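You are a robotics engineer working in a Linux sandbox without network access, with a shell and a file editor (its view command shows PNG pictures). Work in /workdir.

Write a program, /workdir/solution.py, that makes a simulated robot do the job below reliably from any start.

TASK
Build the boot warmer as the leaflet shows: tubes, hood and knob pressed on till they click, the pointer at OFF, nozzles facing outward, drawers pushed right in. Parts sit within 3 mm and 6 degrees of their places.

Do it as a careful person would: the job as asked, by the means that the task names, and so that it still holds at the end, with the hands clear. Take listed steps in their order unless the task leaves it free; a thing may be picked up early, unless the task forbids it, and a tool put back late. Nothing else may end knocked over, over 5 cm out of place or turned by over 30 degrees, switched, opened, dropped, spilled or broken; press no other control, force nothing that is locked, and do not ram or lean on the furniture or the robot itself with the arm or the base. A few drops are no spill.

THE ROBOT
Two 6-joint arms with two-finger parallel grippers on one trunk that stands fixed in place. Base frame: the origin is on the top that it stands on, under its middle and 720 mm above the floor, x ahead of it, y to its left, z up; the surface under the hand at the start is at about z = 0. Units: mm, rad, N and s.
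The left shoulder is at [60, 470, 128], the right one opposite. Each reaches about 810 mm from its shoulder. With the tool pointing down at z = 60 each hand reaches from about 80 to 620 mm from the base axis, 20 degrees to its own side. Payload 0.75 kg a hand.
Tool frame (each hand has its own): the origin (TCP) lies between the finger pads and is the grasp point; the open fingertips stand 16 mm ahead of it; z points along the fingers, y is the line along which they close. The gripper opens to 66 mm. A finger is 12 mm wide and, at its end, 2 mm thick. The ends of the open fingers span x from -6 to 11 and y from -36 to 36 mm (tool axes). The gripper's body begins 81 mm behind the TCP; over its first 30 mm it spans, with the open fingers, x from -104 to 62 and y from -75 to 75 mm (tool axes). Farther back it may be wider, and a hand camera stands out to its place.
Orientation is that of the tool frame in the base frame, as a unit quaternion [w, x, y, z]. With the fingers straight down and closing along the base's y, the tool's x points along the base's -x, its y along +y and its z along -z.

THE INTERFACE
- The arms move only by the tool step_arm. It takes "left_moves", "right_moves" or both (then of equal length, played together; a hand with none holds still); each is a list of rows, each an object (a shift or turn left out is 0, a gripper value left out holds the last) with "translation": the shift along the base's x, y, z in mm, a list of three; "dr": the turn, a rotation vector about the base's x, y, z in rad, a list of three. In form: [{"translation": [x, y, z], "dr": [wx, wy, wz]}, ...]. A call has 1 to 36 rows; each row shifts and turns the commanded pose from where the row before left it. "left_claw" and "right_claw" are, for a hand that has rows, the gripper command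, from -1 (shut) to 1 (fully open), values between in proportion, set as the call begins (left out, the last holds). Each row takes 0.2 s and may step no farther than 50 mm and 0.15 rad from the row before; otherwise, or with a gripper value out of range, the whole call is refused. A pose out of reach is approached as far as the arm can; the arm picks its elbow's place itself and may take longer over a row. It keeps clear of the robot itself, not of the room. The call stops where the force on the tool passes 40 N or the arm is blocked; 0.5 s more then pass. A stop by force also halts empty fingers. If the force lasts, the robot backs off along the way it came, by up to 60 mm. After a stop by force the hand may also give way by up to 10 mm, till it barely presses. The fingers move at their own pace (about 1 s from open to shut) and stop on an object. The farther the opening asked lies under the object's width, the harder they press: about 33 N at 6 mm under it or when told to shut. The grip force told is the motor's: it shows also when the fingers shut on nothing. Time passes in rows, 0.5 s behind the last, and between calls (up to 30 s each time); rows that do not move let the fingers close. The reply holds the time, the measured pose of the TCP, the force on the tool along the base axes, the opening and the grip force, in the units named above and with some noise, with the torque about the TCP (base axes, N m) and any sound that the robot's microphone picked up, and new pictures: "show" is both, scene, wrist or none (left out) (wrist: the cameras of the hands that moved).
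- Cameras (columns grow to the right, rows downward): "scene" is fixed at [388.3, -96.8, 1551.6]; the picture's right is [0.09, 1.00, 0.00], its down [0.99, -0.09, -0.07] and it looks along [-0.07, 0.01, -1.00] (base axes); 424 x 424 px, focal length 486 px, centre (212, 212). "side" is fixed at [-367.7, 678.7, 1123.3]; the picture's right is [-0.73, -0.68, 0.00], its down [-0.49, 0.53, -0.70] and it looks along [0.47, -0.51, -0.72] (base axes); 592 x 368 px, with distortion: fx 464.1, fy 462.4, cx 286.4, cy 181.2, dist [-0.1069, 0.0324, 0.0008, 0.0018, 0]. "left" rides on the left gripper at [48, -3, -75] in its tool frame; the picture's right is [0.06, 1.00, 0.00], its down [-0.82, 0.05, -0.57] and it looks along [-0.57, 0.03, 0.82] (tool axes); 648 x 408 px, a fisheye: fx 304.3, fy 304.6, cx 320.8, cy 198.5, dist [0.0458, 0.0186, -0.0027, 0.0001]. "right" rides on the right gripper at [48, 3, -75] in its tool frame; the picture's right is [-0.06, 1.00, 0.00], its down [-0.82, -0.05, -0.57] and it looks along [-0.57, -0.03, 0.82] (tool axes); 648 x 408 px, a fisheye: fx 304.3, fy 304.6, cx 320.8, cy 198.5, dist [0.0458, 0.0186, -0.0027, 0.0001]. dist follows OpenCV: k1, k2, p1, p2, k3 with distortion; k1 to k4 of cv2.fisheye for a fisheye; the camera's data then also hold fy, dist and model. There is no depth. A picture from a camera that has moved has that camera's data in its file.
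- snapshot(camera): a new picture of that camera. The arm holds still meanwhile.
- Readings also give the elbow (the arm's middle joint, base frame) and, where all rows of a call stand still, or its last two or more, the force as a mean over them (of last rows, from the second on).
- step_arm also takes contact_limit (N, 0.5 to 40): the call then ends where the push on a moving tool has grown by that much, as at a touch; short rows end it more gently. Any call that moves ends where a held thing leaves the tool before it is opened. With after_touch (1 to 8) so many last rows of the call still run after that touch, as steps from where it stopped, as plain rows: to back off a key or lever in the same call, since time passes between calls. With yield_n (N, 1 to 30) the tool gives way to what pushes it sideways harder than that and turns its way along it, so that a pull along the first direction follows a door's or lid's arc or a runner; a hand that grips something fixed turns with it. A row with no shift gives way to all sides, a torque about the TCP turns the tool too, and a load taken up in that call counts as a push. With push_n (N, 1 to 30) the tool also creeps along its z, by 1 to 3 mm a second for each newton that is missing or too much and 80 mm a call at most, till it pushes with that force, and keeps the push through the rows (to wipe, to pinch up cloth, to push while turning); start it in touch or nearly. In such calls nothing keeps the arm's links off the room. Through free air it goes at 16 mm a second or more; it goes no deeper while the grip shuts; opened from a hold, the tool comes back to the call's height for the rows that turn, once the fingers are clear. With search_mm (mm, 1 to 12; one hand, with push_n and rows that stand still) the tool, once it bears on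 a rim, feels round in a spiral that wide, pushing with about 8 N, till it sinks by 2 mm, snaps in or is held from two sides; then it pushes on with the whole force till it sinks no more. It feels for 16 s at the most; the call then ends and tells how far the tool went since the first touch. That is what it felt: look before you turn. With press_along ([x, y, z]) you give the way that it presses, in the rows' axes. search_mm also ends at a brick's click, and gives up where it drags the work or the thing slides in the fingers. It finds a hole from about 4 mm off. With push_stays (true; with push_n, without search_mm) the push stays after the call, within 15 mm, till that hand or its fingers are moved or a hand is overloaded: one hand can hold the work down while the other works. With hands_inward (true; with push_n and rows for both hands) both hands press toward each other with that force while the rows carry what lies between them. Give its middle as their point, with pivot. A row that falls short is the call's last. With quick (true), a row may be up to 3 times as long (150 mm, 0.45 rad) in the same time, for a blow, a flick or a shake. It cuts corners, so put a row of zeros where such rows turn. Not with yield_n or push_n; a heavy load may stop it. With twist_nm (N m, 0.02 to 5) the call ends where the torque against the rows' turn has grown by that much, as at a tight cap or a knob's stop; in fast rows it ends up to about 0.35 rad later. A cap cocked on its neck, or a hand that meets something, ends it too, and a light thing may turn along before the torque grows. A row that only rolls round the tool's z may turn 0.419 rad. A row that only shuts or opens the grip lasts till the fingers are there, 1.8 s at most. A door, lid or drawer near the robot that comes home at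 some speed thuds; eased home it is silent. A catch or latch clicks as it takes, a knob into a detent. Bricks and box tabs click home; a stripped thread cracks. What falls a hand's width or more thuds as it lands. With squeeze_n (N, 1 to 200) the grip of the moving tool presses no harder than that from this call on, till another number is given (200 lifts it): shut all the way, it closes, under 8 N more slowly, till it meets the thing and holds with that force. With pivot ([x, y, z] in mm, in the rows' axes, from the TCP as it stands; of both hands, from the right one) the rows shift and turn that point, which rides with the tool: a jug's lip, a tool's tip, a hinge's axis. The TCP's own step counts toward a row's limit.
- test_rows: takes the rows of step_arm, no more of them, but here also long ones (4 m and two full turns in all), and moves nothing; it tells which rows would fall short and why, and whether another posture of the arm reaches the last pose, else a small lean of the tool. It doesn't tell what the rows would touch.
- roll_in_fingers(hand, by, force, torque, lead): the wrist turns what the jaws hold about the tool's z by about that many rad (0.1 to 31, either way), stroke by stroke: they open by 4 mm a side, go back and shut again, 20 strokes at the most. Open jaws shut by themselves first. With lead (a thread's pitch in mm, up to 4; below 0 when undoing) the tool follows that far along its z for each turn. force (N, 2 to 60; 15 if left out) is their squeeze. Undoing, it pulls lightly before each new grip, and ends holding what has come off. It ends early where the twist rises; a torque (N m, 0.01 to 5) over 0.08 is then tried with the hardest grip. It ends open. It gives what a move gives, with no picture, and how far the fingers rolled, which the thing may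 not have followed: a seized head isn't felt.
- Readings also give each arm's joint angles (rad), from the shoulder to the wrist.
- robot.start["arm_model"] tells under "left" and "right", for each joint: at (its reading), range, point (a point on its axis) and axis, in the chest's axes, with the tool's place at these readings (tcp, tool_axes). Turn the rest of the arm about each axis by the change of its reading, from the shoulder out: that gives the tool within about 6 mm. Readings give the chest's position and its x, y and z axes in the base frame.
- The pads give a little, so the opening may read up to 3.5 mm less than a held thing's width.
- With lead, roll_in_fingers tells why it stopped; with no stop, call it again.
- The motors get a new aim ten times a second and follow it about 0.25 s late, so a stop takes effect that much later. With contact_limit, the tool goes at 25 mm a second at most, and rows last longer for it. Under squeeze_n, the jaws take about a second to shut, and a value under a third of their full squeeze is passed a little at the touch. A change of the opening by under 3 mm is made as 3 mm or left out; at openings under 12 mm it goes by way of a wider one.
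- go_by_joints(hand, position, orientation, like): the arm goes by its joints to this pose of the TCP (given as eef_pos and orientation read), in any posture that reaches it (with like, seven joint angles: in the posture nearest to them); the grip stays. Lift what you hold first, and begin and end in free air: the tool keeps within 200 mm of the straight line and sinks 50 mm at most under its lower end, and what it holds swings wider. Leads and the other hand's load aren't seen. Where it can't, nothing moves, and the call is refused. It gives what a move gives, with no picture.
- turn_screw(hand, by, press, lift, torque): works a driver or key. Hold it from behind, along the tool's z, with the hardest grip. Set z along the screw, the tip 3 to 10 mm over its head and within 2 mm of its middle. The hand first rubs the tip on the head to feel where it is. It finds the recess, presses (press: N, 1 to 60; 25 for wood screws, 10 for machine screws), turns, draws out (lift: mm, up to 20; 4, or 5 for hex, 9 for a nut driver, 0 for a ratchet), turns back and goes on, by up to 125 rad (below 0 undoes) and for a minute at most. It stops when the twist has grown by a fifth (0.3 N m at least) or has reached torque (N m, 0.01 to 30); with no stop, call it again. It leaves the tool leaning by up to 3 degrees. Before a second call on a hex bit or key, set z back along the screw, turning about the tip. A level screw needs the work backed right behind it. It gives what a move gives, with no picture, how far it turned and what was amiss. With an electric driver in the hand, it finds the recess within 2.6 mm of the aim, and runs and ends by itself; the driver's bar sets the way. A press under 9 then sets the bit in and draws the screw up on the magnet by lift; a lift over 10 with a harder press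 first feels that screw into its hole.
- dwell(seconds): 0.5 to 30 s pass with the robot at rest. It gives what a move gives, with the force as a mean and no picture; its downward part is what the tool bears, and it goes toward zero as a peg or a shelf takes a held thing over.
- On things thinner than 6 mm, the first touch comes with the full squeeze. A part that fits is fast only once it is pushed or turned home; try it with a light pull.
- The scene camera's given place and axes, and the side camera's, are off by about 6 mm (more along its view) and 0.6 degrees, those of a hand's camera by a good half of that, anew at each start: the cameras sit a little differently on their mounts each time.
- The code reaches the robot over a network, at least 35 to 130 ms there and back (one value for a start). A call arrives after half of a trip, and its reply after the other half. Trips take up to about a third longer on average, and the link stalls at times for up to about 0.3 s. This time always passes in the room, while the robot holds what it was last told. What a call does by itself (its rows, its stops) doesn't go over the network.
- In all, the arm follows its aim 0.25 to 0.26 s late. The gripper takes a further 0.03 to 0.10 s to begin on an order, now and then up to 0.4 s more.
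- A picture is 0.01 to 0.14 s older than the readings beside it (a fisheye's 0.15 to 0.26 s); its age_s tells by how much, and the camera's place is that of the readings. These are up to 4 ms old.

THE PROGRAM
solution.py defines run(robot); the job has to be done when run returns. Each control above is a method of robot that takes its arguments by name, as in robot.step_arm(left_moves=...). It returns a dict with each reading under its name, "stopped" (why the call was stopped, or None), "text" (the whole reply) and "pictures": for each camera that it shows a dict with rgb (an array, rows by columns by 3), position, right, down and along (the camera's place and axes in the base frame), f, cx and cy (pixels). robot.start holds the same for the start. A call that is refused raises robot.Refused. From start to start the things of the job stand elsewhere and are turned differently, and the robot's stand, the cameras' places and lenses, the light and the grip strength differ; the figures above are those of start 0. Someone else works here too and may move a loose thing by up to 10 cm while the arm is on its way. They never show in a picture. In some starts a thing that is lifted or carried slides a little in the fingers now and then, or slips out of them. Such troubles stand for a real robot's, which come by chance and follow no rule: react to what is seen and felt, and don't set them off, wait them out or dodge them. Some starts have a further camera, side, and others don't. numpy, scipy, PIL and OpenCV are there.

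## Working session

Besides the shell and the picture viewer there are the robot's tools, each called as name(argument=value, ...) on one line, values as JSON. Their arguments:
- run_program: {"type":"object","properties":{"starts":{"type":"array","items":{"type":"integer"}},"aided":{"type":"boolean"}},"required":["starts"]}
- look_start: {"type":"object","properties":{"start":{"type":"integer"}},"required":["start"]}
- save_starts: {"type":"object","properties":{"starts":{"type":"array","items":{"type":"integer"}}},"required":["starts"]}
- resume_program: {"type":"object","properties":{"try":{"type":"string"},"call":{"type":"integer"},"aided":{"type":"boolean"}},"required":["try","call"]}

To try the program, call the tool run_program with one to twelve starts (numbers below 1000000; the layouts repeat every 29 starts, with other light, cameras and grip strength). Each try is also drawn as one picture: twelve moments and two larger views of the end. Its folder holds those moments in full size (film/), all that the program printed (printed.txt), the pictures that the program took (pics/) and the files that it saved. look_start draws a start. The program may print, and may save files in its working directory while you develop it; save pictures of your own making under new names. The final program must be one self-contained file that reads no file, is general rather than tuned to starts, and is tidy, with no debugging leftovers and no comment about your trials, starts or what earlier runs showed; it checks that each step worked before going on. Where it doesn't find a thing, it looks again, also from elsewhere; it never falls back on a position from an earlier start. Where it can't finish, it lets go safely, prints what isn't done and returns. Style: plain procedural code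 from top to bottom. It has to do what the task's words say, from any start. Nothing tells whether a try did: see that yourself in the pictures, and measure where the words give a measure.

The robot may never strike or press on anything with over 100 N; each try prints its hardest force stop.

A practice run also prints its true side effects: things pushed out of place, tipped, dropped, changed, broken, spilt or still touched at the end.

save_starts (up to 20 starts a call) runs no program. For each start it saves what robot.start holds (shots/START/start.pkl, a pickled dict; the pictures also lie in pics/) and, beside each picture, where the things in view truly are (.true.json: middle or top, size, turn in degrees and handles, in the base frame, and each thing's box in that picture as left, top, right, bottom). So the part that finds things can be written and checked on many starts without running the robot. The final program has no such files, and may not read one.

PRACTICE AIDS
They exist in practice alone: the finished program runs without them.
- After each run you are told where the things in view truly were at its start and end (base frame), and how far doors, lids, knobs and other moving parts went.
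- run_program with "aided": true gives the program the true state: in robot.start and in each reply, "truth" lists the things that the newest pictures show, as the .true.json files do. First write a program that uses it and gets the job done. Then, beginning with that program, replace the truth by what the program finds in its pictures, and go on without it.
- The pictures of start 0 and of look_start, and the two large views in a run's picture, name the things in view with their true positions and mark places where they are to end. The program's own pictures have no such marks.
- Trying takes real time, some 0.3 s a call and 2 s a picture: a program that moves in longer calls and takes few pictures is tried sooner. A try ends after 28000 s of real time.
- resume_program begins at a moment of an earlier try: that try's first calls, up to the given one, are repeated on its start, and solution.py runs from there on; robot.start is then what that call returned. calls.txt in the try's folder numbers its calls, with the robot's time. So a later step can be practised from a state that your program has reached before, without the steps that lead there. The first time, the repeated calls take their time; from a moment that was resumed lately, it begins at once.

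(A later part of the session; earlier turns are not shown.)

View /workdir/tmp/m0.png

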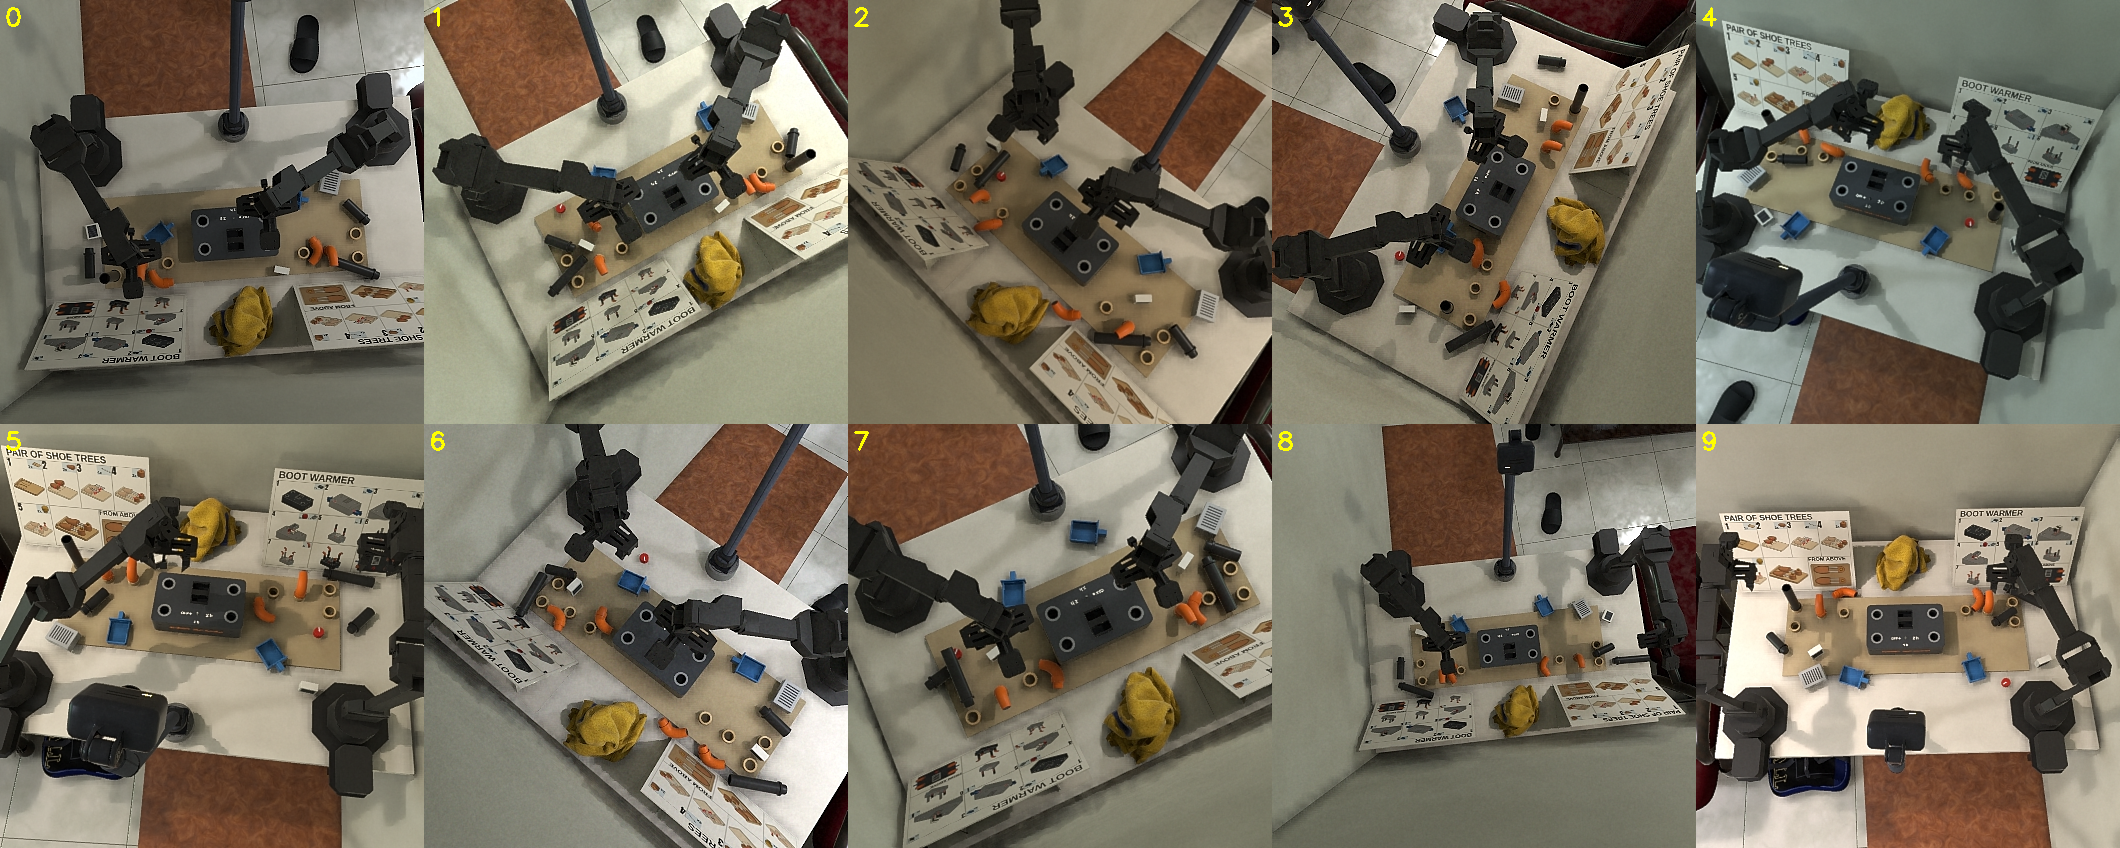

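```bash
cd /workdir; cat > tmp/tr.py <<'E'
import json,glob,pickle
T={}
for i in range(29):
    best=None
    for f in glob.glob(f'shots/{i}/pics/*.true.json'):
        d=json.load(open(f))['things']
        if best is None or len(d)>len(best): best=d
    T[i]=best
pickle.dump(T,open('tmp/T.pkl','wb'))
for i in range(29):
    print(i,len(T[i]),' | '.join(f"{t['name'].split()[-1][:3]}{t['name'][0]} {t['centre'][0]:.0f},{t['centre'][1]:.0f},{t['centre'][2]:.0f} y{t['yaw']:.0f} t{t['tilt']}" for t in T[i]))
print(set((t['name'],tuple(t['size'])) for i in T for t in T[i]))
E
python3 tmp/tr.py
```

```text
0 16 nozo 419,223,24 y-59 t90 | nozo 471,-266,24 y-174 t90 | nozo 439,270,49 y-1 t0 | nozo 438,-321,49 y-2 t0 | carw 471,113,31 y75 t0 | drab 249,171,22 y80 t0 | carw 304,-471,10 y7 t90 | drab 328,-256,22 y124 t0 | tubl 483,346,25 y154 t89 | tubl 450,-410,89 y-90 t0 | tubs 308,369,27 y135 t92 | tubs 404,-488,18 y-75 t92 | hoog 204,294,25 y-108 t0 | knor 358,-363,18 y-97 t0 | basb 345,-25,49 y-90 t0 | boab 345,-25,14 y-90 t0
1 16 nozo 439,240,49 y0 t0 | nozo 298,-226,30 y129 t115 | nozo 453,302,24 y155 t90 | nozo 439,-270,49 y0 t0 | carw 458,147,31 y102 t0 | drab 174,268,19 y177 t7 | carw 364,-281,31 y36 t0 | drab 184,-142,20 y-126 t9 | tubl 450,410,89 y-90 t0 | tubl 419,-380,25 y-141 t90 | tubs 385,459,22 y63 t84 | tubs 319,-354,27 y-53 t92 | hoog 219,377,25 y134 t0 | knor 218,-304,18 y-52 t0 | basb 345,25,49 y-90 t0 | boab 345,25,14 y-90 t0
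2 16 nozo 509,110,21 y-115 t115 | nozo 483,-245,22 y-62 t64 | nozo 439,265,49 y-16 t0 | nozo 439,-320,49 y0 t0 | carw 336,251,31 y133 t0 | drab 222,213,22 y140 t0 | carw 272,-438,31 y101 t0 | drab 195,-238,21 y-10 t10 | tubl 460,280,26 y39 t92 | tubl 340,-376,27 y95 t91 | tubs 347,409,23 y18 t82 | tubs 382,-496,18 y-57 t92 | hoog 225,398,21 y113 t11 | knor 335,-337,18 y2 t0 | basb 345,-25,49 y-90 t0 | boab 345,-25,14 y-90 t0
3 16 nozo 439,190,49 y0 t0 | nozo 379,-222,27 y142 t57 | nozo 439,270,49 y0 t0 | nozo 502,-302,19 y-137 t93 | carw 368,281,31 y-72 t0 | drab 98,182,13 y-34 t0 | carw 271,-468,22 y27 t0 | drab 260,-221,22 y83 t0 | tubl 450,360,89 y-90 t0 | tubl 474,-452,24 y171 t96 | tubs 305,492,18 y-75 t92 | tubs 375,-410,59 y-90 t0 | hoog 237,310,25 y98 t0 | knor 166,-337,9 y-80 t0 | basb 345,-25,49 y-90 t0 | boab 345,-25,14 y-90 t0
4 16 nozo 405,219,26 y44 t60 | nozo 420,-115,30 y-18 t115 | nozo 438,341,22 y68 t64 | nozo 433,-242,21 y-22 t82 | carw 118,348,10 y57 t90 | drab 111,244,18 y154 t6 | carw 251,-447,22 y-157 t0 | drab 186,-196,22 y158 t0 | tubl 400,410,89 y-90 t0 | tubl 390,-501,17 y178 t91 | tubs 333,336,27 y-11 t92 | tubs 325,-360,59 y-90 t0 | hoog 238,440,25 y66 t0 | knor 284,-292,18 y22 t0 | basb 295,25,49 y-90 t0 | boab 295,25,14 y-90 t0
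5 16 nozo 439,190,49 y0 t0 | nozo 358,-216,24 y-87 t90 | nozo 439,270,49 y0 t0 | nozo 439,-320,49 y0 t0 | carw 486,117,31 y-58 t0 | drab 257,203,22 y0 t0 | carw 134,-352,22 y83 t0 | drab 216,-249,22 y-143 t0 | tubl 450,360,89 y-90 t0 | tubl 501,-469,17 y-7 t91 | tubs 331,292,27 y14 t92 | tubs 357,-502,18 y33 t92 | hoog 212,359,25 y160 t0 | knor 306,-380,18 y-173 t0 | basb 345,-25,49 y-90 t0 | boab 345,-25,14 y-90 t0
6 16 nozo 503,185,20 y151 t111 | nozo 378,-170,24 y112 t90 | nozo 499,317,20 y138 t112 | nozo 464,-291,24 y-65 t90 | carw 409,407,31 y-97 t0 | drab 226,248,22 y-81 t0 | carw 353,-309,31 y-4 t0 | drab 224,-175,22 y103 t0 | tubl 479,455,24 y33 t85 | tubl 454,-402,24 y-100 t96 | tubs 308,396,27 y25 t92 | tubs 339,-379,26 y-144 t94 | hoog 228,387,25 y95 t0 | knor 132,-210,9 y-132 t0 | basb 345,25,49 y-90 t0 | boab 345,25,14 y-90 t0
7 16 nozo 439,189,49 y0 t0 | nozo 432,-184,24 y-114 t90 | nozo 435,233,24 y39 t90 | nozo 439,-320,49 y0 t0 | carw 312,255,31 y-60 t0 | drab 123,66,13 y60 t0 | carw 325,-290,31 y104 t0 | drab 188,-183,20 y158 t9 | tubl 400,311,27 y48 t91 | tubl 346,-402,51 y-101 t80 | tubs 323,361,27 y-37 t92 | tubs 320,-440,25 y-167 t89 | hoog 233,374,25 y41 t0 | knor 282,-387,18 y-43 t0 | basb 345,-25,49 y-90 t0 | boab 345,-25,14 y-90 t0
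8 16 nozo 446,127,27 y125 t104 | nozo 432,-274,24 y117 t92 | nozo 439,270,49 y0 t0 | nozo 439,-320,49 y0 t0 | carw 254,430,10 y-30 t90 | drab 175,152,19 y-160 t7 | carw 244,-394,31 y67 t0 | drab 224,-228,22 y-155 t0 | tubl 456,501,17 y2 t91 | tubl 488,-441,25 y-29 t84 | tubs 404,385,26 y154 t94 | tubs 386,-500,18 y-98 t92 | hoog 211,317,25 y114 t0 | knor 308,-385,18 y-145 t0 | leal 619,360,133 y-90 t0 | basb 345,-25,49 y-90 t0
9 16 nozo 500,189,20 y-134 t110 | nozo 463,-283,24 y119 t90 | nozo 439,270,49 y0 t0 | nozo 439,-320,49 y0 t0 | carw 274,279,31 y-55 t0 | drab 185,147,20 y-107 t10 | carw 226,-489,22 y-69 t0 | drab 213,-252,22 y15 t0 | tubl 450,360,89 y-90 t0 | tubl 475,-454,24 y176 t95 | tubs 312,414,24 y121 t99 | tubs 392,-373,28 y-65 t91 | hoog 191,287,23 y-156 t11 | knor 159,-359,9 y-56 t0 | leal 619,360,133 y-90 t0 | leal 619,-410,133 y-90 t0
10 16 nozo 511,224,21 y45 t115 | nozo 450,-284,26 y36 t59 | nozo 439,270,49 y0 t0 | nozo 419,-338,33 y161 t56 | carw 340,240,31 y64 t0 | drab 163,180,18 y124 t7 | carw 174,-277,22 y25 t0 | drab 305,-237,22 y-175 t0 | tubl 356,310,26 y-151 t91 | tubl 408,-429,26 y-163 t92 | tubs 290,350,27 y-156 t92 | tubs 332,-454,23 y-24 t99 | hoog 202,390,22 y164 t9 | knor 204,-391,18 y142 t0 | basb 345,-25,49 y-90 t0 | boab 345,-25,14 y-90 t0
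11 16 nozo 499,179,20 y142 t111 | nozo 481,-247,21 y-44 t85 | nozo 436,259,24 y-140 t90 | nozo 486,-338,20 y-85 t89 | carw 213,243,31 y149 t0 | drab 249,136,22 y176 t0 | carw 254,-474,31 y-138 t0 | drab 220,-305,22 y127 t0 | tubl 450,310,89 y-90 t0 | tubl 450,-460,89 y-90 t0 | tubs 375,310,59 y-90 t0 | tubs 373,-570,18 y83 t92 | hoog 270,355,23 y95 t14 | knor 127,-333,9 y-41 t0 | basb 345,-75,49 y-90 t0 | leal 619,310,133 y-90 t0
12 16 nozo 444,133,24 y-48 t92 | nozo 439,-240,49 y0 t0 | nozo 394,221,24 y156 t79 | nozo 486,-354,40 y-11 t29 | carw 336,304,31 y-131 t0 | drab 142,-24,13 y63 t0 | carw 270,-369,31 y67 t0 | drab 196,-250,22 y64 t11 | tubl 419,380,25 y-14 t90 | tubl 491,-434,24 y-17 t91 | tubs 277,511,18 y120 t92 | tubs 344,-501,18 y-177 t92 | hoog 182,267,22 y-152 t9 | knor 193,-378,15 y-93 t30 | basb 345,-25,49 y-90 t0 | boab 345,-25,14 y-90 t0
13 16 nozo 439,190,49 y0 t0 | nozo 505,-123,17 y142 t100 | nozo 446,290,24 y-152 t90 | nozo 500,-311,20 y134 t110 | carw 278,226,31 y99 t0 | drab 201,108,22 y-75 t0 | carw 350,-284,31 y-179 t0 | drab 219,-217,22 y-163 t0 | tubl 400,396,24 y175 t84 | tubl 458,-463,22 y-70 t94 | tubs 334,350,27 y171 t92 | tubs 311,-462,24 y-156 t99 | hoog 185,321,22 y5 t12 | knor 240,-370,18 y-125 t0 | basb 345,-25,49 y-90 t0 | boab 345,-25,14 y-90 t0
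14 16 nozo 453,187,30 y161 t115 | nozo 337,-169,24 y46 t90 | nozo 486,314,25 y-18 t58 | nozo 439,-270,49 y0 t0 | carw 380,290,31 y-81 t0 | drab 175,221,18 y-90 t9 | carw 237,-308,31 y-82 t0 | drab 259,-177,22 y140 t0 | tubl 450,410,89 y-90 t0 | tubl 463,-414,22 y-64 t94 | tubs 336,344,27 y-66 t92 | tubs 293,-416,22 y-11 t83 | hoog 266,425,25 y-99 t0 | knor 150,-213,9 y43 t0 | basb 345,25,49 y-90 t0 | boab 345,25,14 y-90 t0
15 16 nozo 439,240,49 y0 t0 | nozo 379,-156,24 y-4 t92 | nozo 388,290,24 y-80 t90 | nozo 500,-287,21 y138 t115 | carw 330,357,31 y1 t0 | drab 190,229,20 y114 t11 | carw 228,-441,22 y118 t0 | drab 196,-165,22 y-99 t14 | tubl 453,481,17 y59 t91 | tubl 425,-398,25 y-103 t93 | tubs 311,450,24 y9 t99 | tubs 292,-348,27 y105 t92 | hoog 240,375,25 y0 t0 | knor 212,-306,18 y-3 t0 | basb 345,25,49 y-90 t0 | boab 345,25,14 y-90 t0
16 16 nozo 503,147,21 y-132 t115 | nozo 486,-229,20 y-94 t90 | nozo 439,270,49 y0 t0 | nozo 485,-359,21 y19 t82 | carw 526,84,10 y33 t90 | drab 220,205,22 y-114 t0 | carw 238,-422,31 y166 t0 | drab 254,-238,22 y-172 t0 | tubl 396,494,17 y-4 t91 | tubl 450,-410,89 y-90 t0 | tubs 323,336,27 y-38 t92 | tubs 343,-487,18 y-123 t92 | hoog 196,338,24 y-41 t11 | knor 156,-343,9 y106 t0 | basb 345,-25,49 y-90 t0 | boab 345,-25,14 y-90 t0
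17 16 nozo 389,240,49 y0 t0 | nozo 322,-183,24 y39 t92 | nozo 436,306,21 y13 t82 | nozo 406,-278,26 y-85 t56 | carw 134,341,27 y154 t16 | drab 190,263,22 y127 t0 | carw 88,-330,22 y-39 t0 | drab 140,-150,21 y-154 t9 | tubl 400,410,89 y-90 t0 | tubl 400,-360,89 y-90 t0 | tubs 309,461,23 y103 t99 | tubs 272,-365,27 y23 t93 | hoog 231,435,25 y160 t0 | knor 229,-297,18 y61 t0 | basb 295,25,49 y-90 t0 | boab 295,25,14 y-90 t0
18 16 nozo 439,140,49 y0 t0 | nozo 357,-363,30 y176 t115 | nozo 439,220,49 y0 t0 | nozo 410,-415,24 y113 t92 | carw 355,375,10 y1 t90 | drab 295,155,22 y-4 t0 | carw 395,-539,22 y-66 t0 | drab 188,-279,20 y38 t8 | tubl 450,310,89 y-90 t0 | tubl 475,-493,25 y-180 t84 | tubs 349,252,27 y-150 t92 | tubs 342,-472,26 y-5 t93 | hoog 236,348,23 y77 t10 | knor 240,-420,18 y-125 t0 | basb 345,-75,49 y-90 t0 | leal 619,310,133 y-90 t0
19 16 nozo 370,294,24 y144 t90 | nozo 456,-175,30 y-153 t115 | nozo 455,307,24 y-145 t90 | nozo 439,-320,49 y0 t0 | carw 251,283,31 y12 t0 | drab 167,183,18 y-70 t9 | carw 300,-498,22 y-161 t0 | drab 192,-194,21 y-60 t10 | tubl 450,360,89 y-91 t0 | tubl 450,-410,89 y-90 t0 | tubs 306,455,18 y87 t92 | tubs 385,-457,24 y-133 t99 | hoog 202,372,21 y-29 t12 | knor 201,-365,18 y41 t0 | basb 345,-25,49 y-90 t0 | boab 345,-25,14 y-90 t0
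20 16 nozo 439,190,49 y0 t0 | nozo 371,-226,24 y-37 t90 | nozo 431,295,24 y-125 t92 | nozo 499,-267,20 y142 t111 | carw 338,250,31 y-157 t0 | drab 200,121,22 y73 t0 | carw 327,-263,31 y179 t0 | drab 245,-239,22 y-90 t0 | tubl 379,436,18 y89 t91 | tubl 437,-468,22 y-67 t87 | tubs 297,347,27 y-36 t92 | tubs 307,-481,20 y164 t94 | hoog 203,346,25 y-71 t0 | knor 255,-339,18 y127 t0 | basb 345,-25,49 y-90 t0 | boab 345,-25,14 y-90 t0
21 16 nozo 389,240,49 y0 t0 | nozo 301,-148,24 y-7 t90 | nozo 389,320,49 y0 t0 | nozo 389,-270,49 y0 t0 | carw 419,92,31 y47 t0 | drab 56,256,13 y101 t0 | carw 227,-348,31 y49 t0 | drab 143,-166,21 y-125 t11 | tubl 330,546,17 y-7 t91 | tubl 387,-458,18 y103 t91 | tubs 271,434,26 y178 t95 | tubs 251,-429,18 y-58 t92 | hoog 230,364,25 y-93 t0 | knor 142,-310,15 y-149 t27 | basb 295,25,49 y-90 t0 | boab 295,25,14 y-90 t0
22 16 nozo 518,129,21 y-29 t115 | nozo 439,-240,49 y0 t0 | nozo 439,270,49 y0 t0 | nozo 480,-270,21 y-49 t85 | carw 323,228,31 y-22 t0 | drab 179,98,19 y115 t9 | carw 327,-371,31 y-72 t0 | drab 332,-248,22 y-83 t0 | tubl 501,324,22 y-4 t87 | tubl 450,-410,89 y-90 t0 | tubs 402,300,27 y-76 t92 | tubs 319,-537,18 y56 t92 | hoog 244,301,25 y175 t0 | knor 261,-389,18 y-37 t0 | basb 345,-25,49 y-90 t0 | boab 345,-25,14 y-90 t0
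23 16 nozo 441,181,49 y-171 t6 | nozo 439,-240,49 y0 t0 | nozo 513,250,21 y42 t113 | nozo 442,-352,24 y160 t92 | carw 254,416,27 y82 t14 | drab 237,171,22 y13 t0 | carw 375,-342,31 y-142 t0 | drab 206,-259,22 y74 t0 | tubl 456,402,24 y-164 t95 | tubl 504,-410,17 y-1 t91 | tubs 327,361,27 y170 t93 | tubs 310,-565,18 y-106 t92 | hoog 205,285,25 y71 t0 | knor 260,-393,18 y2 t0 | basb 345,-25,49 y-90 t0 | boab 345,-25,14 y-90 t0
24 16 nozo 442,135,27 y-52 t104 | nozo 445,-187,24 y-32 t90 | nozo 439,270,49 y0 t0 | nozo 484,-354,21 y78 t88 | carw 376,281,31 y-74 t0 | drab 187,172,20 y74 t10 | carw 266,-336,31 y-22 t0 | drab 245,-239,22 y-90 t0 | tubl 338,415,23 y142 t86 | tubl 417,-456,23 y-168 t95 | tubs 296,416,22 y136 t84 | tubs 291,-477,23 y-20 t98 | hoog 189,374,21 y174 t9 | knor 192,-393,15 y31 t27 | basb 345,-25,49 y-90 t0 | boab 345,-25,14 y-90 t0
25 16 nozo 448,201,24 y-5 t90 | nozo 439,-190,49 y0 t0 | nozo 408,290,27 y46 t104 | nozo 492,-310,21 y-114 t111 | carw 333,325,31 y-98 t0 | drab 249,221,22 y150 t0 | carw 385,-413,27 y-90 t15 | drab 211,-208,22 y-135 t0 | tubl 487,278,25 y-159 t93 | tubl 424,-496,17 y-10 t91 | tubs 375,410,59 y-90 t0 | tubs 284,-402,24 y-18 t99 | hoog 258,409,25 y30 t0 | knor 162,-327,9 y62 t0 | basb 345,25,49 y-90 t0 | boab 345,25,14 y-90 t0
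26 16 nozo 484,170,22 y-31 t86 | nozo 439,-240,49 y0 t0 | nozo 439,270,49 y0 t0 | nozo 439,-320,49 y0 t0 | carw 306,439,10 y38 t90 | drab 188,211,20 y-104 t11 | carw 162,-324,22 y113 t0 | drab 245,-239,22 y-90 t0 | tubl 423,393,87 y28 t0 | tubl 398,-569,18 y-106 t91 | tubs 382,318,27 y-99 t92 | tubs 302,-457,23 y-178 t83 | hoog 241,382,25 y-136 t0 | knor 282,-379,18 y-108 t0 | basb 345,-25,49 y-90 t0 | boab 345,-25,14 y-90 t0
27 16 nozo 354,194,24 y-152 t90 | nozo 398,-82,26 y73 t59 | nozo 452,263,21 y-144 t115 | nozo 432,-222,30 y116 t115 | carw 235,373,31 y-29 t0 | drab 154,213,22 y8 t0 | carw 314,-221,31 y-73 t0 | drab 142,-169,21 y76 t12 | tubl 400,410,89 y-90 t0 | tubl 428,-388,24 y150 t90 | tubs 321,458,22 y-15 t84 | tubs 289,-354,27 y13 t92 | hoog 232,440,25 y93 t0 | knor 169,-286,18 y-50 t0 | basb 295,25,49 y-90 t0 | boab 295,25,14 y-90 t0
28 16 nozo 439,190,49 y0 t0 | nozo 444,-200,24 y106 t92 | nozo 476,240,22 y67 t86 | nozo 500,-290,20 y134 t110 | carw 292,434,10 y-141 t90 | drab 254,187,22 y-41 t0 | carw 158,-315,10 y-72 t90 | drab 329,-236,22 y-161 t0 | tubl 450,360,89 y-90 t0 | tubl 450,-410,89 y-90 t0 | tubs 356,302,27 y5 t92 | tubs 386,-529,18 y88 t92 | hoog 231,411,22 y-179 t10 | knor 254,-336,18 y134 t0 | basb 345,-25,49 y-90 t0 | boab 345,-25,14 y-90 t0
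{('red timer knob', (30.0, 30.0, 18.0)), ('beige work board', (840.0, 290.0, 27.0)), ('short air tube', (38.0, 38.0, 96.0)), ('blue drip drawer', (98.0, 66.0, 26.0)), ('long air tube', (38.0, 38.0, 156.0)), ('grey filter hood', (58.0, 78.0, 31.0)), ('boot warmer base', (260.0, 160.0, 80.0)), ('leaflet', (420.0, 193.0, 265.0)), ('orange nozzle', (65.0, 33.0, 76.0)), ('white filter cartridge', (46.0, 20.0, 44.0))}
```

look_start(start=5)

```text
time: 0.0
left_eef_pos: [349.3, 52.8, 250.0]
left_orientation: [-0.004, 0.002, 1.0, 0.006]
left_ft_force: [0.4, 1.2, -0.4]
left_torque: [-0.01, -0.01, -0.02]
left_opening: 66.0
left_grasp_force: 0.0
left_joint angles: [0.963, 0.73, 0.0, 0.365, 0.002, 2.065, 0.96]
left_elbow: [199.1, 268.9, 312.3]
right_eef_pos: [396.0, -470.7, 243.8]
right_orientation: [-0.007, 0.001, 1.0, 0.001]
right_ft_force: [1.0, -0.8, 0.4]
right_torque: [-0.04, 0.01, -0.02]
right_opening: 66.0
right_grasp_force: 0.0
right_joint angles: [-0.003, -0.068, 0.0, 1.597, 0.002, 1.627, -0.003]
right_elbow: [98.8, -470.0, 431.0]
chest position: [-0.1, -0.2, 128.0]
chest axes: [[1.0, 0.0, 0.0], [0.0, 1.0, 0.0], [0.0, 0.0, 1.0]]
pictures: runs/003_start5/pics/000_scene.png, runs/003_start5/pics/000_right.png, runs/003_start5/pics/000_left.png, runs/003_start5/pics/000_side.png
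```

```bash
cd /workdir; cat > tmp/up.py <<'E'
import sys,cv2
# up.py in out scale [x0 y0 x1 y1] [rot]
im=cv2.imread(sys.argv[1]); s=float(sys.argv[3])
if len(sys.argv)>7:
    x0,y0,x1,y1=map(int,sys.argv[4:8]); im=im[y0:y1,x0:x1]
if len(sys.argv)>8: im=cv2.rotate(im,cv2.ROTATE_180)
cv2.imwrite(sys.argv[2],cv2.resize(im,None,fx=s,fy=s,interpolation=cv2.INTER_CUBIC))
E
python3 tmp/up.py runs/003_start5/pics/000_scene.png tmp/a.png 3; python3 tmp/up.py shots/5/pics/000_right.png tmp/b.png 2.5 0 0 648 408 r;  python3 tmp/up.py shots/5/pics/000_left.png tmp/c.png 2.5 0 0 648 408 r
```

```text
(no output)
```

View /workdir/tmp/a.png

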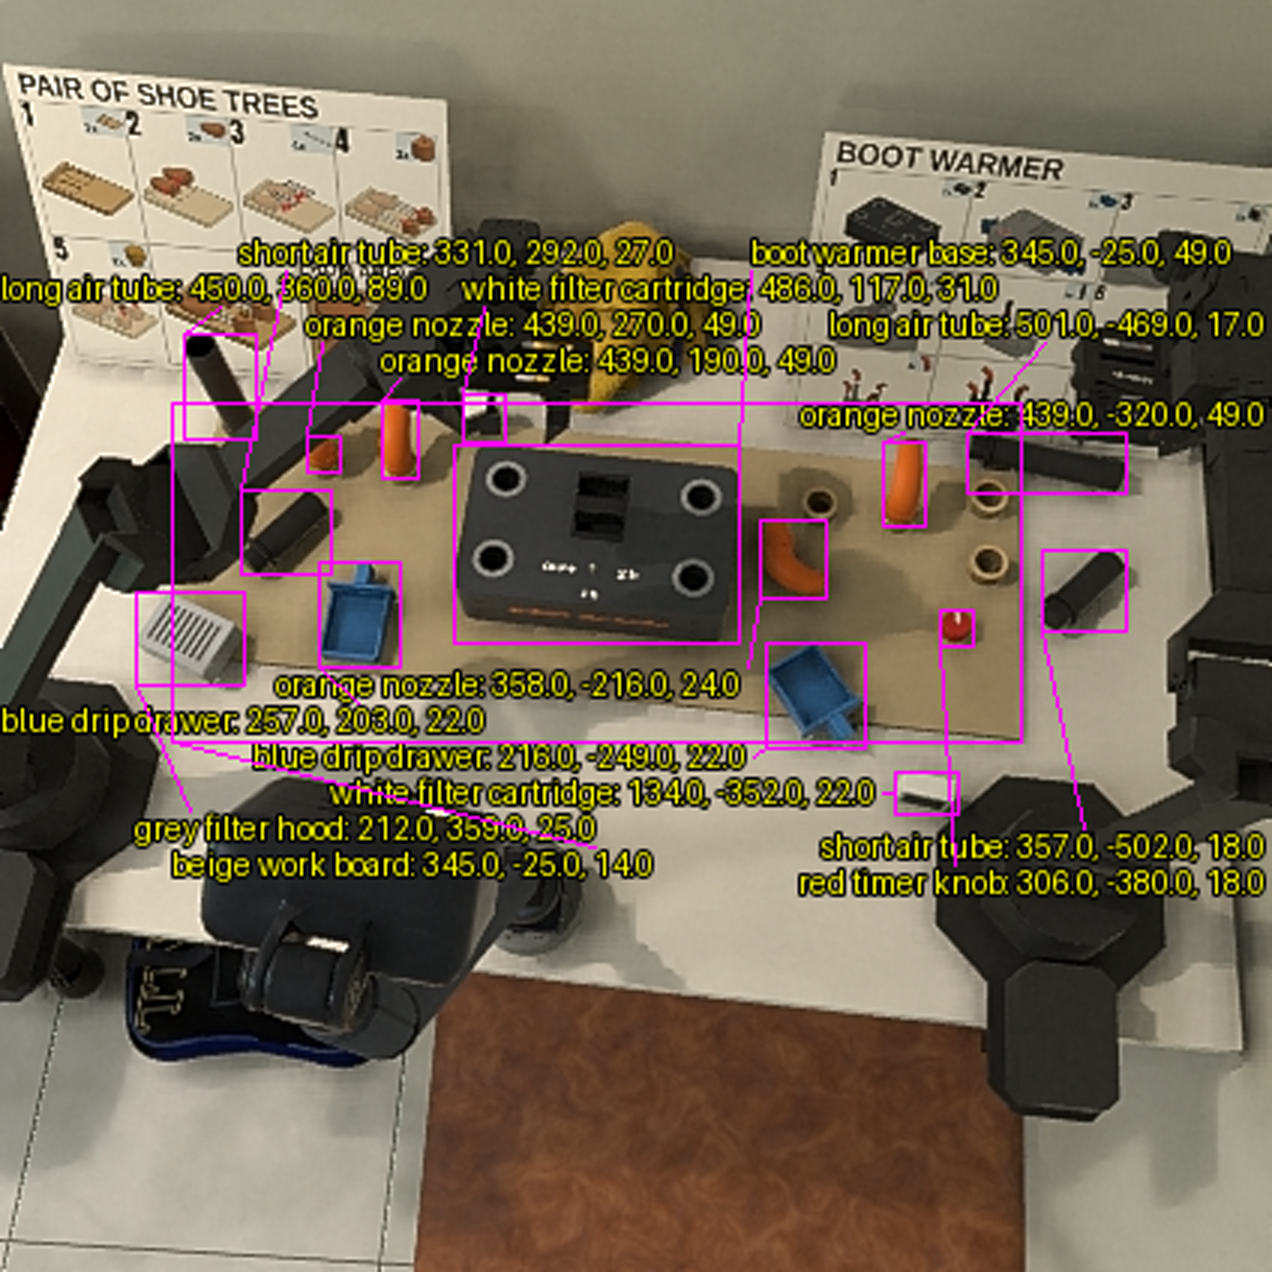

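View /workdir/tmp/b.png

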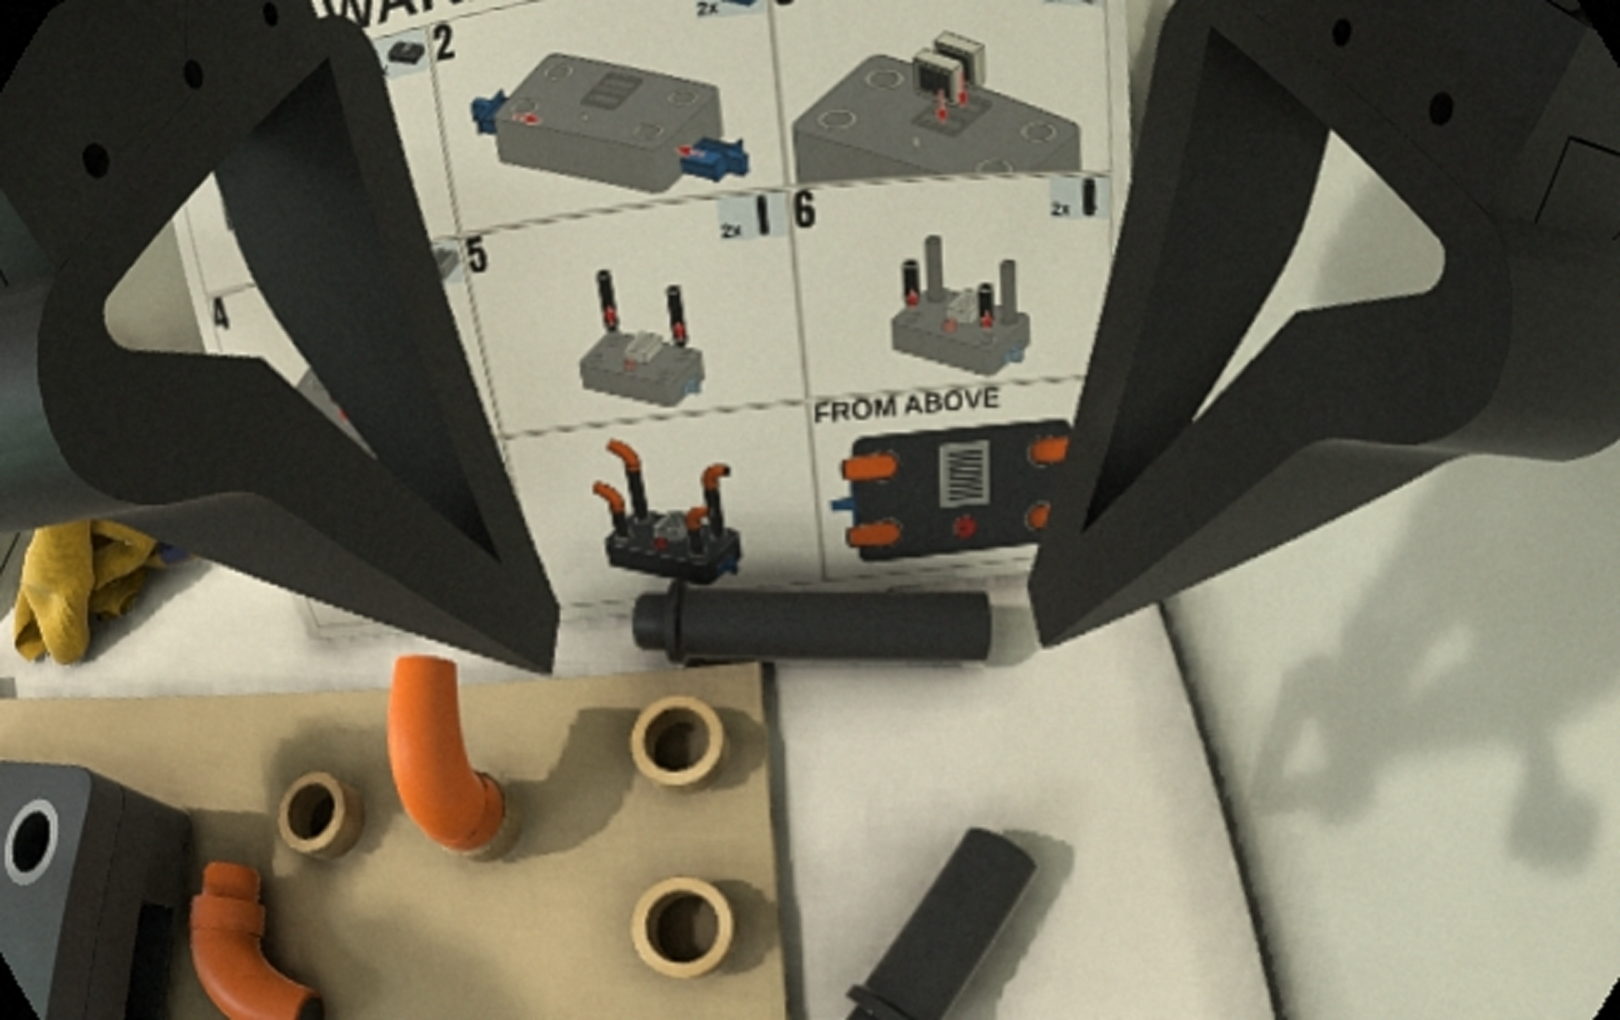

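```bash
cd /workdir; cat > tmp/am.py <<'E'
import pickle,numpy as np
from scipy.spatial.transform import Rotation as Ro
np.set_printoptions(precision=3,suppress=True,linewidth=200)
for st in (0,5,8):
  s=pickle.load(open(f'shots/{st}/start.pkl','rb'))
  for h in ('left','right'):
    m=s['arm_model'][h]
    q=np.array(m['at']);P=np.array(m['point']);A=np.array(m['axis'])
    tcp=np.array(m['tcp']);ax=np.array(m['tool_axes']).T
    # undo to zero
    for j in range(6,-1,-1):
        pass
    for j in range(7):
        if np.linalg.norm(A[j])<.5: continue
        R=Ro.from_rotvec(-q[j]*A[j]/np.linalg.norm(A[j])).as_matrix()
        p=P[j].copy()
        for k in range(j+1,7):
            P[k]=p+R@(P[k]-p);A[k]=R@A[k]
        tcp=p+R@(tcp-p);ax=R@ax
    print(st,h);print(np.hstack([P,A]));print(tcp,ax.T.ravel())
for st in range(0,29,3):
  s=pickle.load(open(f'shots/{st}/start.pkl','rb'))
  for h in ('left','right'):
    p=s['pictures'][h];q=s[h+'_orientation'];R=Ro.from_quat([*q[1:],q[0]]).as_matrix()
    print(st,h,R.T@(p['position']-np.array(s[h+'_eef_pos'])),R.T@p['right'],R.T@p['along'],p['f'],p['fy'],p['cx'],p['cy'],p['dist'])
E
python3 tmp/am.py
```

```text
0 left
[[ 60.    470.    -48.      0.      0.     -1.   ]
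 [ 60.    470.      0.     -0.      1.      0.   ]
 [ 60.    470.      0.      0.      0.      0.   ]
 [119.538 469.96  299.978  -0.      1.      0.   ]
 [119.46  470.034 500.028   0.      0.     -1.   ]
 [119.497 470.028 599.984  -0.      1.      0.   ]
 [119.487 469.965 704.7    -0.      0.     -1.   ]]
[119.409 469.974 799.715] [ 1.    -0.001  0.001  0.001  1.     0.    -0.001 -0.     1.   ]
0 right
[[  60.    -470.     -48.       0.       0.       1.   ]
 [  60.    -470.       0.       0.       1.       0.   ]
 [  60.    -470.       0.       0.       0.       0.   ]
 [ 119.509 -469.973  300.078    0.       1.       0.   ]
 [ 119.565 -469.987  500.154    0.       0.       1.   ]
 [ 119.589 -469.971  600.147    0.       1.      -0.   ]
 [ 119.654 -469.957  704.862    0.       0.       1.   ]]
[ 119.55  -469.954  799.873] [ 1.     0.001  0.001 -0.001  1.    -0.    -0.001  0.     1.   ]
5 left
[[ 60.    470.    -48.      0.      0.     -1.   ]
 [ 60.    470.      0.     -0.      1.      0.   ]
 [ 60.    470.      0.      0.      0.      0.   ]
 [119.519 470.051 300.059  -0.      1.      0.   ]
 [119.58  469.977 499.975   0.      0.     -1.   ]
 [119.592 470.022 600.006  -0.      1.     -0.   ]
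 [119.633 470.015 704.721   0.     -0.     -1.   ]]
[119.568 469.98  799.733] [ 1.    -0.001  0.001  0.001  1.    -0.    -0.001  0.     1.   ]
5 right
[[  60.    -470.     -48.       0.       0.       1.   ]
 [  60.    -470.       0.      -0.       1.       0.   ]
 [  60.    -470.       0.       0.       0.       0.   ]
 [ 119.487 -469.97   300.069   -0.       1.      -0.   ]
 [ 119.485 -470.01   500.135   -0.      -0.       1.   ]
 [ 119.532 -469.981  600.115    0.       1.       0.   ]
 [ 119.542 -470.004  704.828   -0.      -0.       1.   ]]
[ 119.4   -470.006  799.837] [ 1.     0.001  0.001 -0.001  1.     0.    -0.001 -0.     1.   ]
8 left
[[ 60.    470.    -48.      0.      0.     -1.   ]
 [ 60.    470.      0.      0.      1.      0.   ]
 [ 60.    470.      0.      0.      0.      0.   ]
 [119.533 470.045 299.988   0.      1.      0.   ]
 [119.481 470.028 499.98   -0.     -0.     -1.   ]
 [119.521 470.019 600.066   0.      1.     -0.   ]
 [119.577 469.968 704.777  -0.     -0.     -1.   ]]
[119.467 470.04  799.785] [ 1.    -0.001  0.001  0.001  1.    -0.    -0.001  0.     1.   ]
8 right
[[  60.    -470.     -48.       0.       0.       1.   ]
 [  60.    -470.       0.      -0.       1.       0.   ]
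 [  60.    -470.       0.       0.       0.       0.   ]
 [ 119.595 -469.987  300.024   -0.       1.      -0.   ]
 [ 119.601 -470.012  499.976   -0.      -0.       1.   ]
 [ 119.548 -469.994  599.923    0.       1.       0.   ]
 [ 119.512 -469.942  704.728    0.      -0.       1.   ]]
[ 119.391 -469.949  799.632] [ 1.     0.001  0.001 -0.001  1.    -0.    -0.001 -0.     1.   ]
0 left [ 47.775  -2.697 -74.07 ] [0.06  0.998 0.   ] [-0.573  0.034  0.819] 304.3 304.6 320.8 198.5 [ 0.046  0.019 -0.003  0.   ]
0 right [ 47.987   3.998 -74.363] [-0.061  0.998  0.   ] [-0.572 -0.035  0.82 ] 304.3 304.6 320.8 198.5 [ 0.046  0.019 -0.003  0.   ]
3 left [ 47.98   -2.243 -74.355] [ 0.059  0.998 -0.001] [-0.573  0.035  0.819] 304.3 304.6 320.8 198.5 [ 0.046  0.019 -0.003  0.   ]
3 right [ 48.948   3.702 -74.546] [-0.06   0.998  0.   ] [-0.573 -0.035  0.819] 304.3 304.6 320.8 198.5 [ 0.046  0.019 -0.003  0.   ]
6 left [ 47.976  -2.944 -74.265] [0.061 0.998 0.001] [-0.575  0.034  0.817] 304.3 304.6 320.8 198.5 [ 0.046  0.019 -0.003  0.   ]
6 right [ 47.187   2.191 -74.444] [-0.061  0.998  0.001] [-0.575 -0.035  0.817] 304.3 304.6 320.8 198.5 [ 0.046  0.019 -0.003  0.   ]
9 left [ 47.545  -2.401 -74.352] [0.061 0.998 0.001] [-0.574  0.034  0.818] 304.3 304.6 320.8 198.5 [ 0.046  0.019 -0.003  0.   ]
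9 right [ 47.298   3.401 -74.567] [-0.058  0.998 -0.001] [-0.574 -0.033  0.818] 304.3 304.6 320.8 198.5 [ 0.046  0.019 -0.003  0.   ]
12 left [ 47.788  -2.346 -74.137] [0.06  0.998 0.001] [-0.575  0.033  0.818] 304.3 304.6 320.8 198.5 [ 0.046  0.019 -0.003  0.   ]
12 right [ 47.314   3.665 -74.565] [-0.058  0.998  0.001] [-0.574 -0.034  0.818] 304.3 304.6 320.8 198.5 [ 0.046  0.019 -0.003  0.   ]
15 left [ 48.324  -3.244 -74.371] [0.061 0.998 0.001] [-0.573  0.034  0.819] 304.3 304.6 320.8 198.5 [ 0.046  0.019 -0.003  0.   ]
15 right [ 48.389   1.845 -74.427] [-0.06   0.998  0.001] [-0.574 -0.035  0.818] 304.3 304.6 320.8 198.5 [ 0.046  0.019 -0.003  0.   ]
18 left [ 48.043  -2.449 -74.13 ] [ 0.061  0.998 -0.001] [-0.574  0.035  0.818] 304.3 304.6 320.8 198.5 [ 0.046  0.019 -0.003  0.   ]
18 right [ 47.434   4.499 -74.167] [-0.059  0.998  0.002] [-0.574 -0.035  0.818] 304.3 304.6 320.8 198.5 [ 0.046  0.019 -0.003  0.   ]
21 left [ 47.915  -3.438 -74.277] [0.061 0.998 0.001] [-0.575  0.034  0.818] 304.3 304.6 320.8 198.5 [ 0.046  0.019 -0.003  0.   ]
21 right [ 47.69    1.998 -74.251] [-0.06   0.998  0.002] [-0.575 -0.036  0.817] 304.3 304.6 320.8 198.5 [ 0.046  0.019 -0.003  0.   ]
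24 left [ 47.982  -2.503 -74.066] [0.059 0.998 0.001] [-0.573  0.033  0.819] 304.3 304.6 320.8 198.5 [ 0.046  0.019 -0.003  0.   ]
24 right [ 48.747   3.95  -74.417] [-0.061  0.998  0.002] [-0.573 -0.036  0.819] 304.3 304.6 320.8 198.5 [ 0.046  0.019 -0.003  0.   ]
27 left [ 47.484  -2.297 -74.154] [ 0.058  0.998 -0.002] [-0.574  0.035  0.818] 304.3 304.6 320.8 198.5 [ 0.046  0.019 -0.003  0.   ]
27 right [ 47.678   4.295 -74.377] [-0.061  0.998 -0.002] [-0.574 -0.033  0.818] 304.3 304.6 320.8 198.5 [ 0.046  0.019 -0.003  0.   ]
```

```bash
mkdir -p /workdir/dev; cd /workdir; cat > dev/kin.py <<'E'
import numpy as np, cv2, pickle, os, sys, time
from scipy.spatial.transform import Rotation as Ro
np.set_printoptions(precision=2,suppress=True,linewidth=200)
def rot(v): return cv2.Rodrigues(np.asarray(v,float))[0]
def rvec(R): return Ro.from_matrix(R).as_rotvec()
def unit(v):
    v=np.asarray(v,float); return v/np.linalg.norm(v)
def pose(R=None,p=(0,0,0)):
    T=np.eye(4)
    if R is not None: T[:3,:3]=R
    T[:3,3]=p
    return T
def inv(T):
    return pose(T[:3,:3].T,-T[:3,:3].T@T[:3,3])
def read_pose(r,h):
    q=r[h+'_orientation']
    return pose(Ro.from_quat([*q[1:],q[0]]).as_matrix(),r[h+'_eef_pos'])
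def quat(T):
    q=Ro.from_matrix(T[:3,:3]).as_quat(); return [float(q[3]),*map(float,q[:3])]
def aim(p,z,xhint):
    z=unit(z); x=np.asarray(xhint,float); x=unit(x-z*(x@z))
    return pose(np.column_stack([x,np.cross(z,x),z]),p)
def tool(p,az,pitch,roll=0):
    """pitch from straight down, leaning toward azimuth az (deg)"""
    a,b,c=np.radians([az,pitch,roll])
    return pose(rot([0,0,a])@rot([0,np.pi-b,0])@rot([0,0,c]),p)
def rows_between(A,B,v=40,w=0.12):
    d=B[:3,3]-A[:3,3]; r=rvec(B[:3,:3]@A[:3,:3].T)
    n=max(1,int(np.ceil(max(np.linalg.norm(d)/v,np.linalg.norm(r)/w))))
    return [dict(translation=(d/n).tolist(),dr=(r/n).tolist()) for _ in range(n)]
E
cat > dev/e1.py <<'E'
LOG=[]
def run(robot):
    print(os.getcwd(), os.path.exists('/workdir/dev'))
    last=[robot.start]
    def rec(r,tag):
        last[0]=r; LOG.append((tag,r)); return r
    def go(h,T,show=None,**k):
        rows=rows_between(read_pose(last[0],h),T)
        r=robot.step_arm(**{h+'_moves':rows},**k)
        rec(r,'go'); E=read_pose(r,h)
        print(h,'n',len(rows),'t',r['time'],'err',E[:3,3]-T[:3,3],np.degrees(rvec(E[:3,:3]@T[:3,:3].T)),r['stopped'],r[h+'_ft_force'])
        if show:
            r=rec(robot.step_arm(**{h+'_moves':[{}]},show='wrist'),show)
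            E=read_pose(r,h);print('   still',r['time'],E[:3,3]-T[:3,3],r[h+'_ft_force'])
        return r
    r=go('right',tool([440,-410,230],0,45),'leaf')
    print(r['text'])
    go('right',tool([490,-320,200],0,40),'leaf')
    go('right',tool([490,-500,200],0,40),'leaf')
    go('right',tool([480,-410,130],0,40),'leaf')
    go('right',tool([300,-300,220],90,20),'base')
    go('right',tool([345,-250,100],90,40),'base')
    go('right',tool([300,-470,250],0,0))
    go('left',tool([345,-25,200],-90,0),'base')
    go('left',tool([345,-25,140],-90,0),'base')
    go('left',tool([345,40,130],-90,10),'base')
    go('left',tool([345,40,200],-90,10))
    go('left',tool([345,200,200],-90,40),'base')
    go('left',tool([345,200,90],-90,40),'base')
    print(robot.snapshot(camera='scene').keys())
    pickle.dump(LOG,open('log.pkl','wb'))
E
cat dev/kin.py dev/e1.py > solution.py
```

```text
(no output)
```

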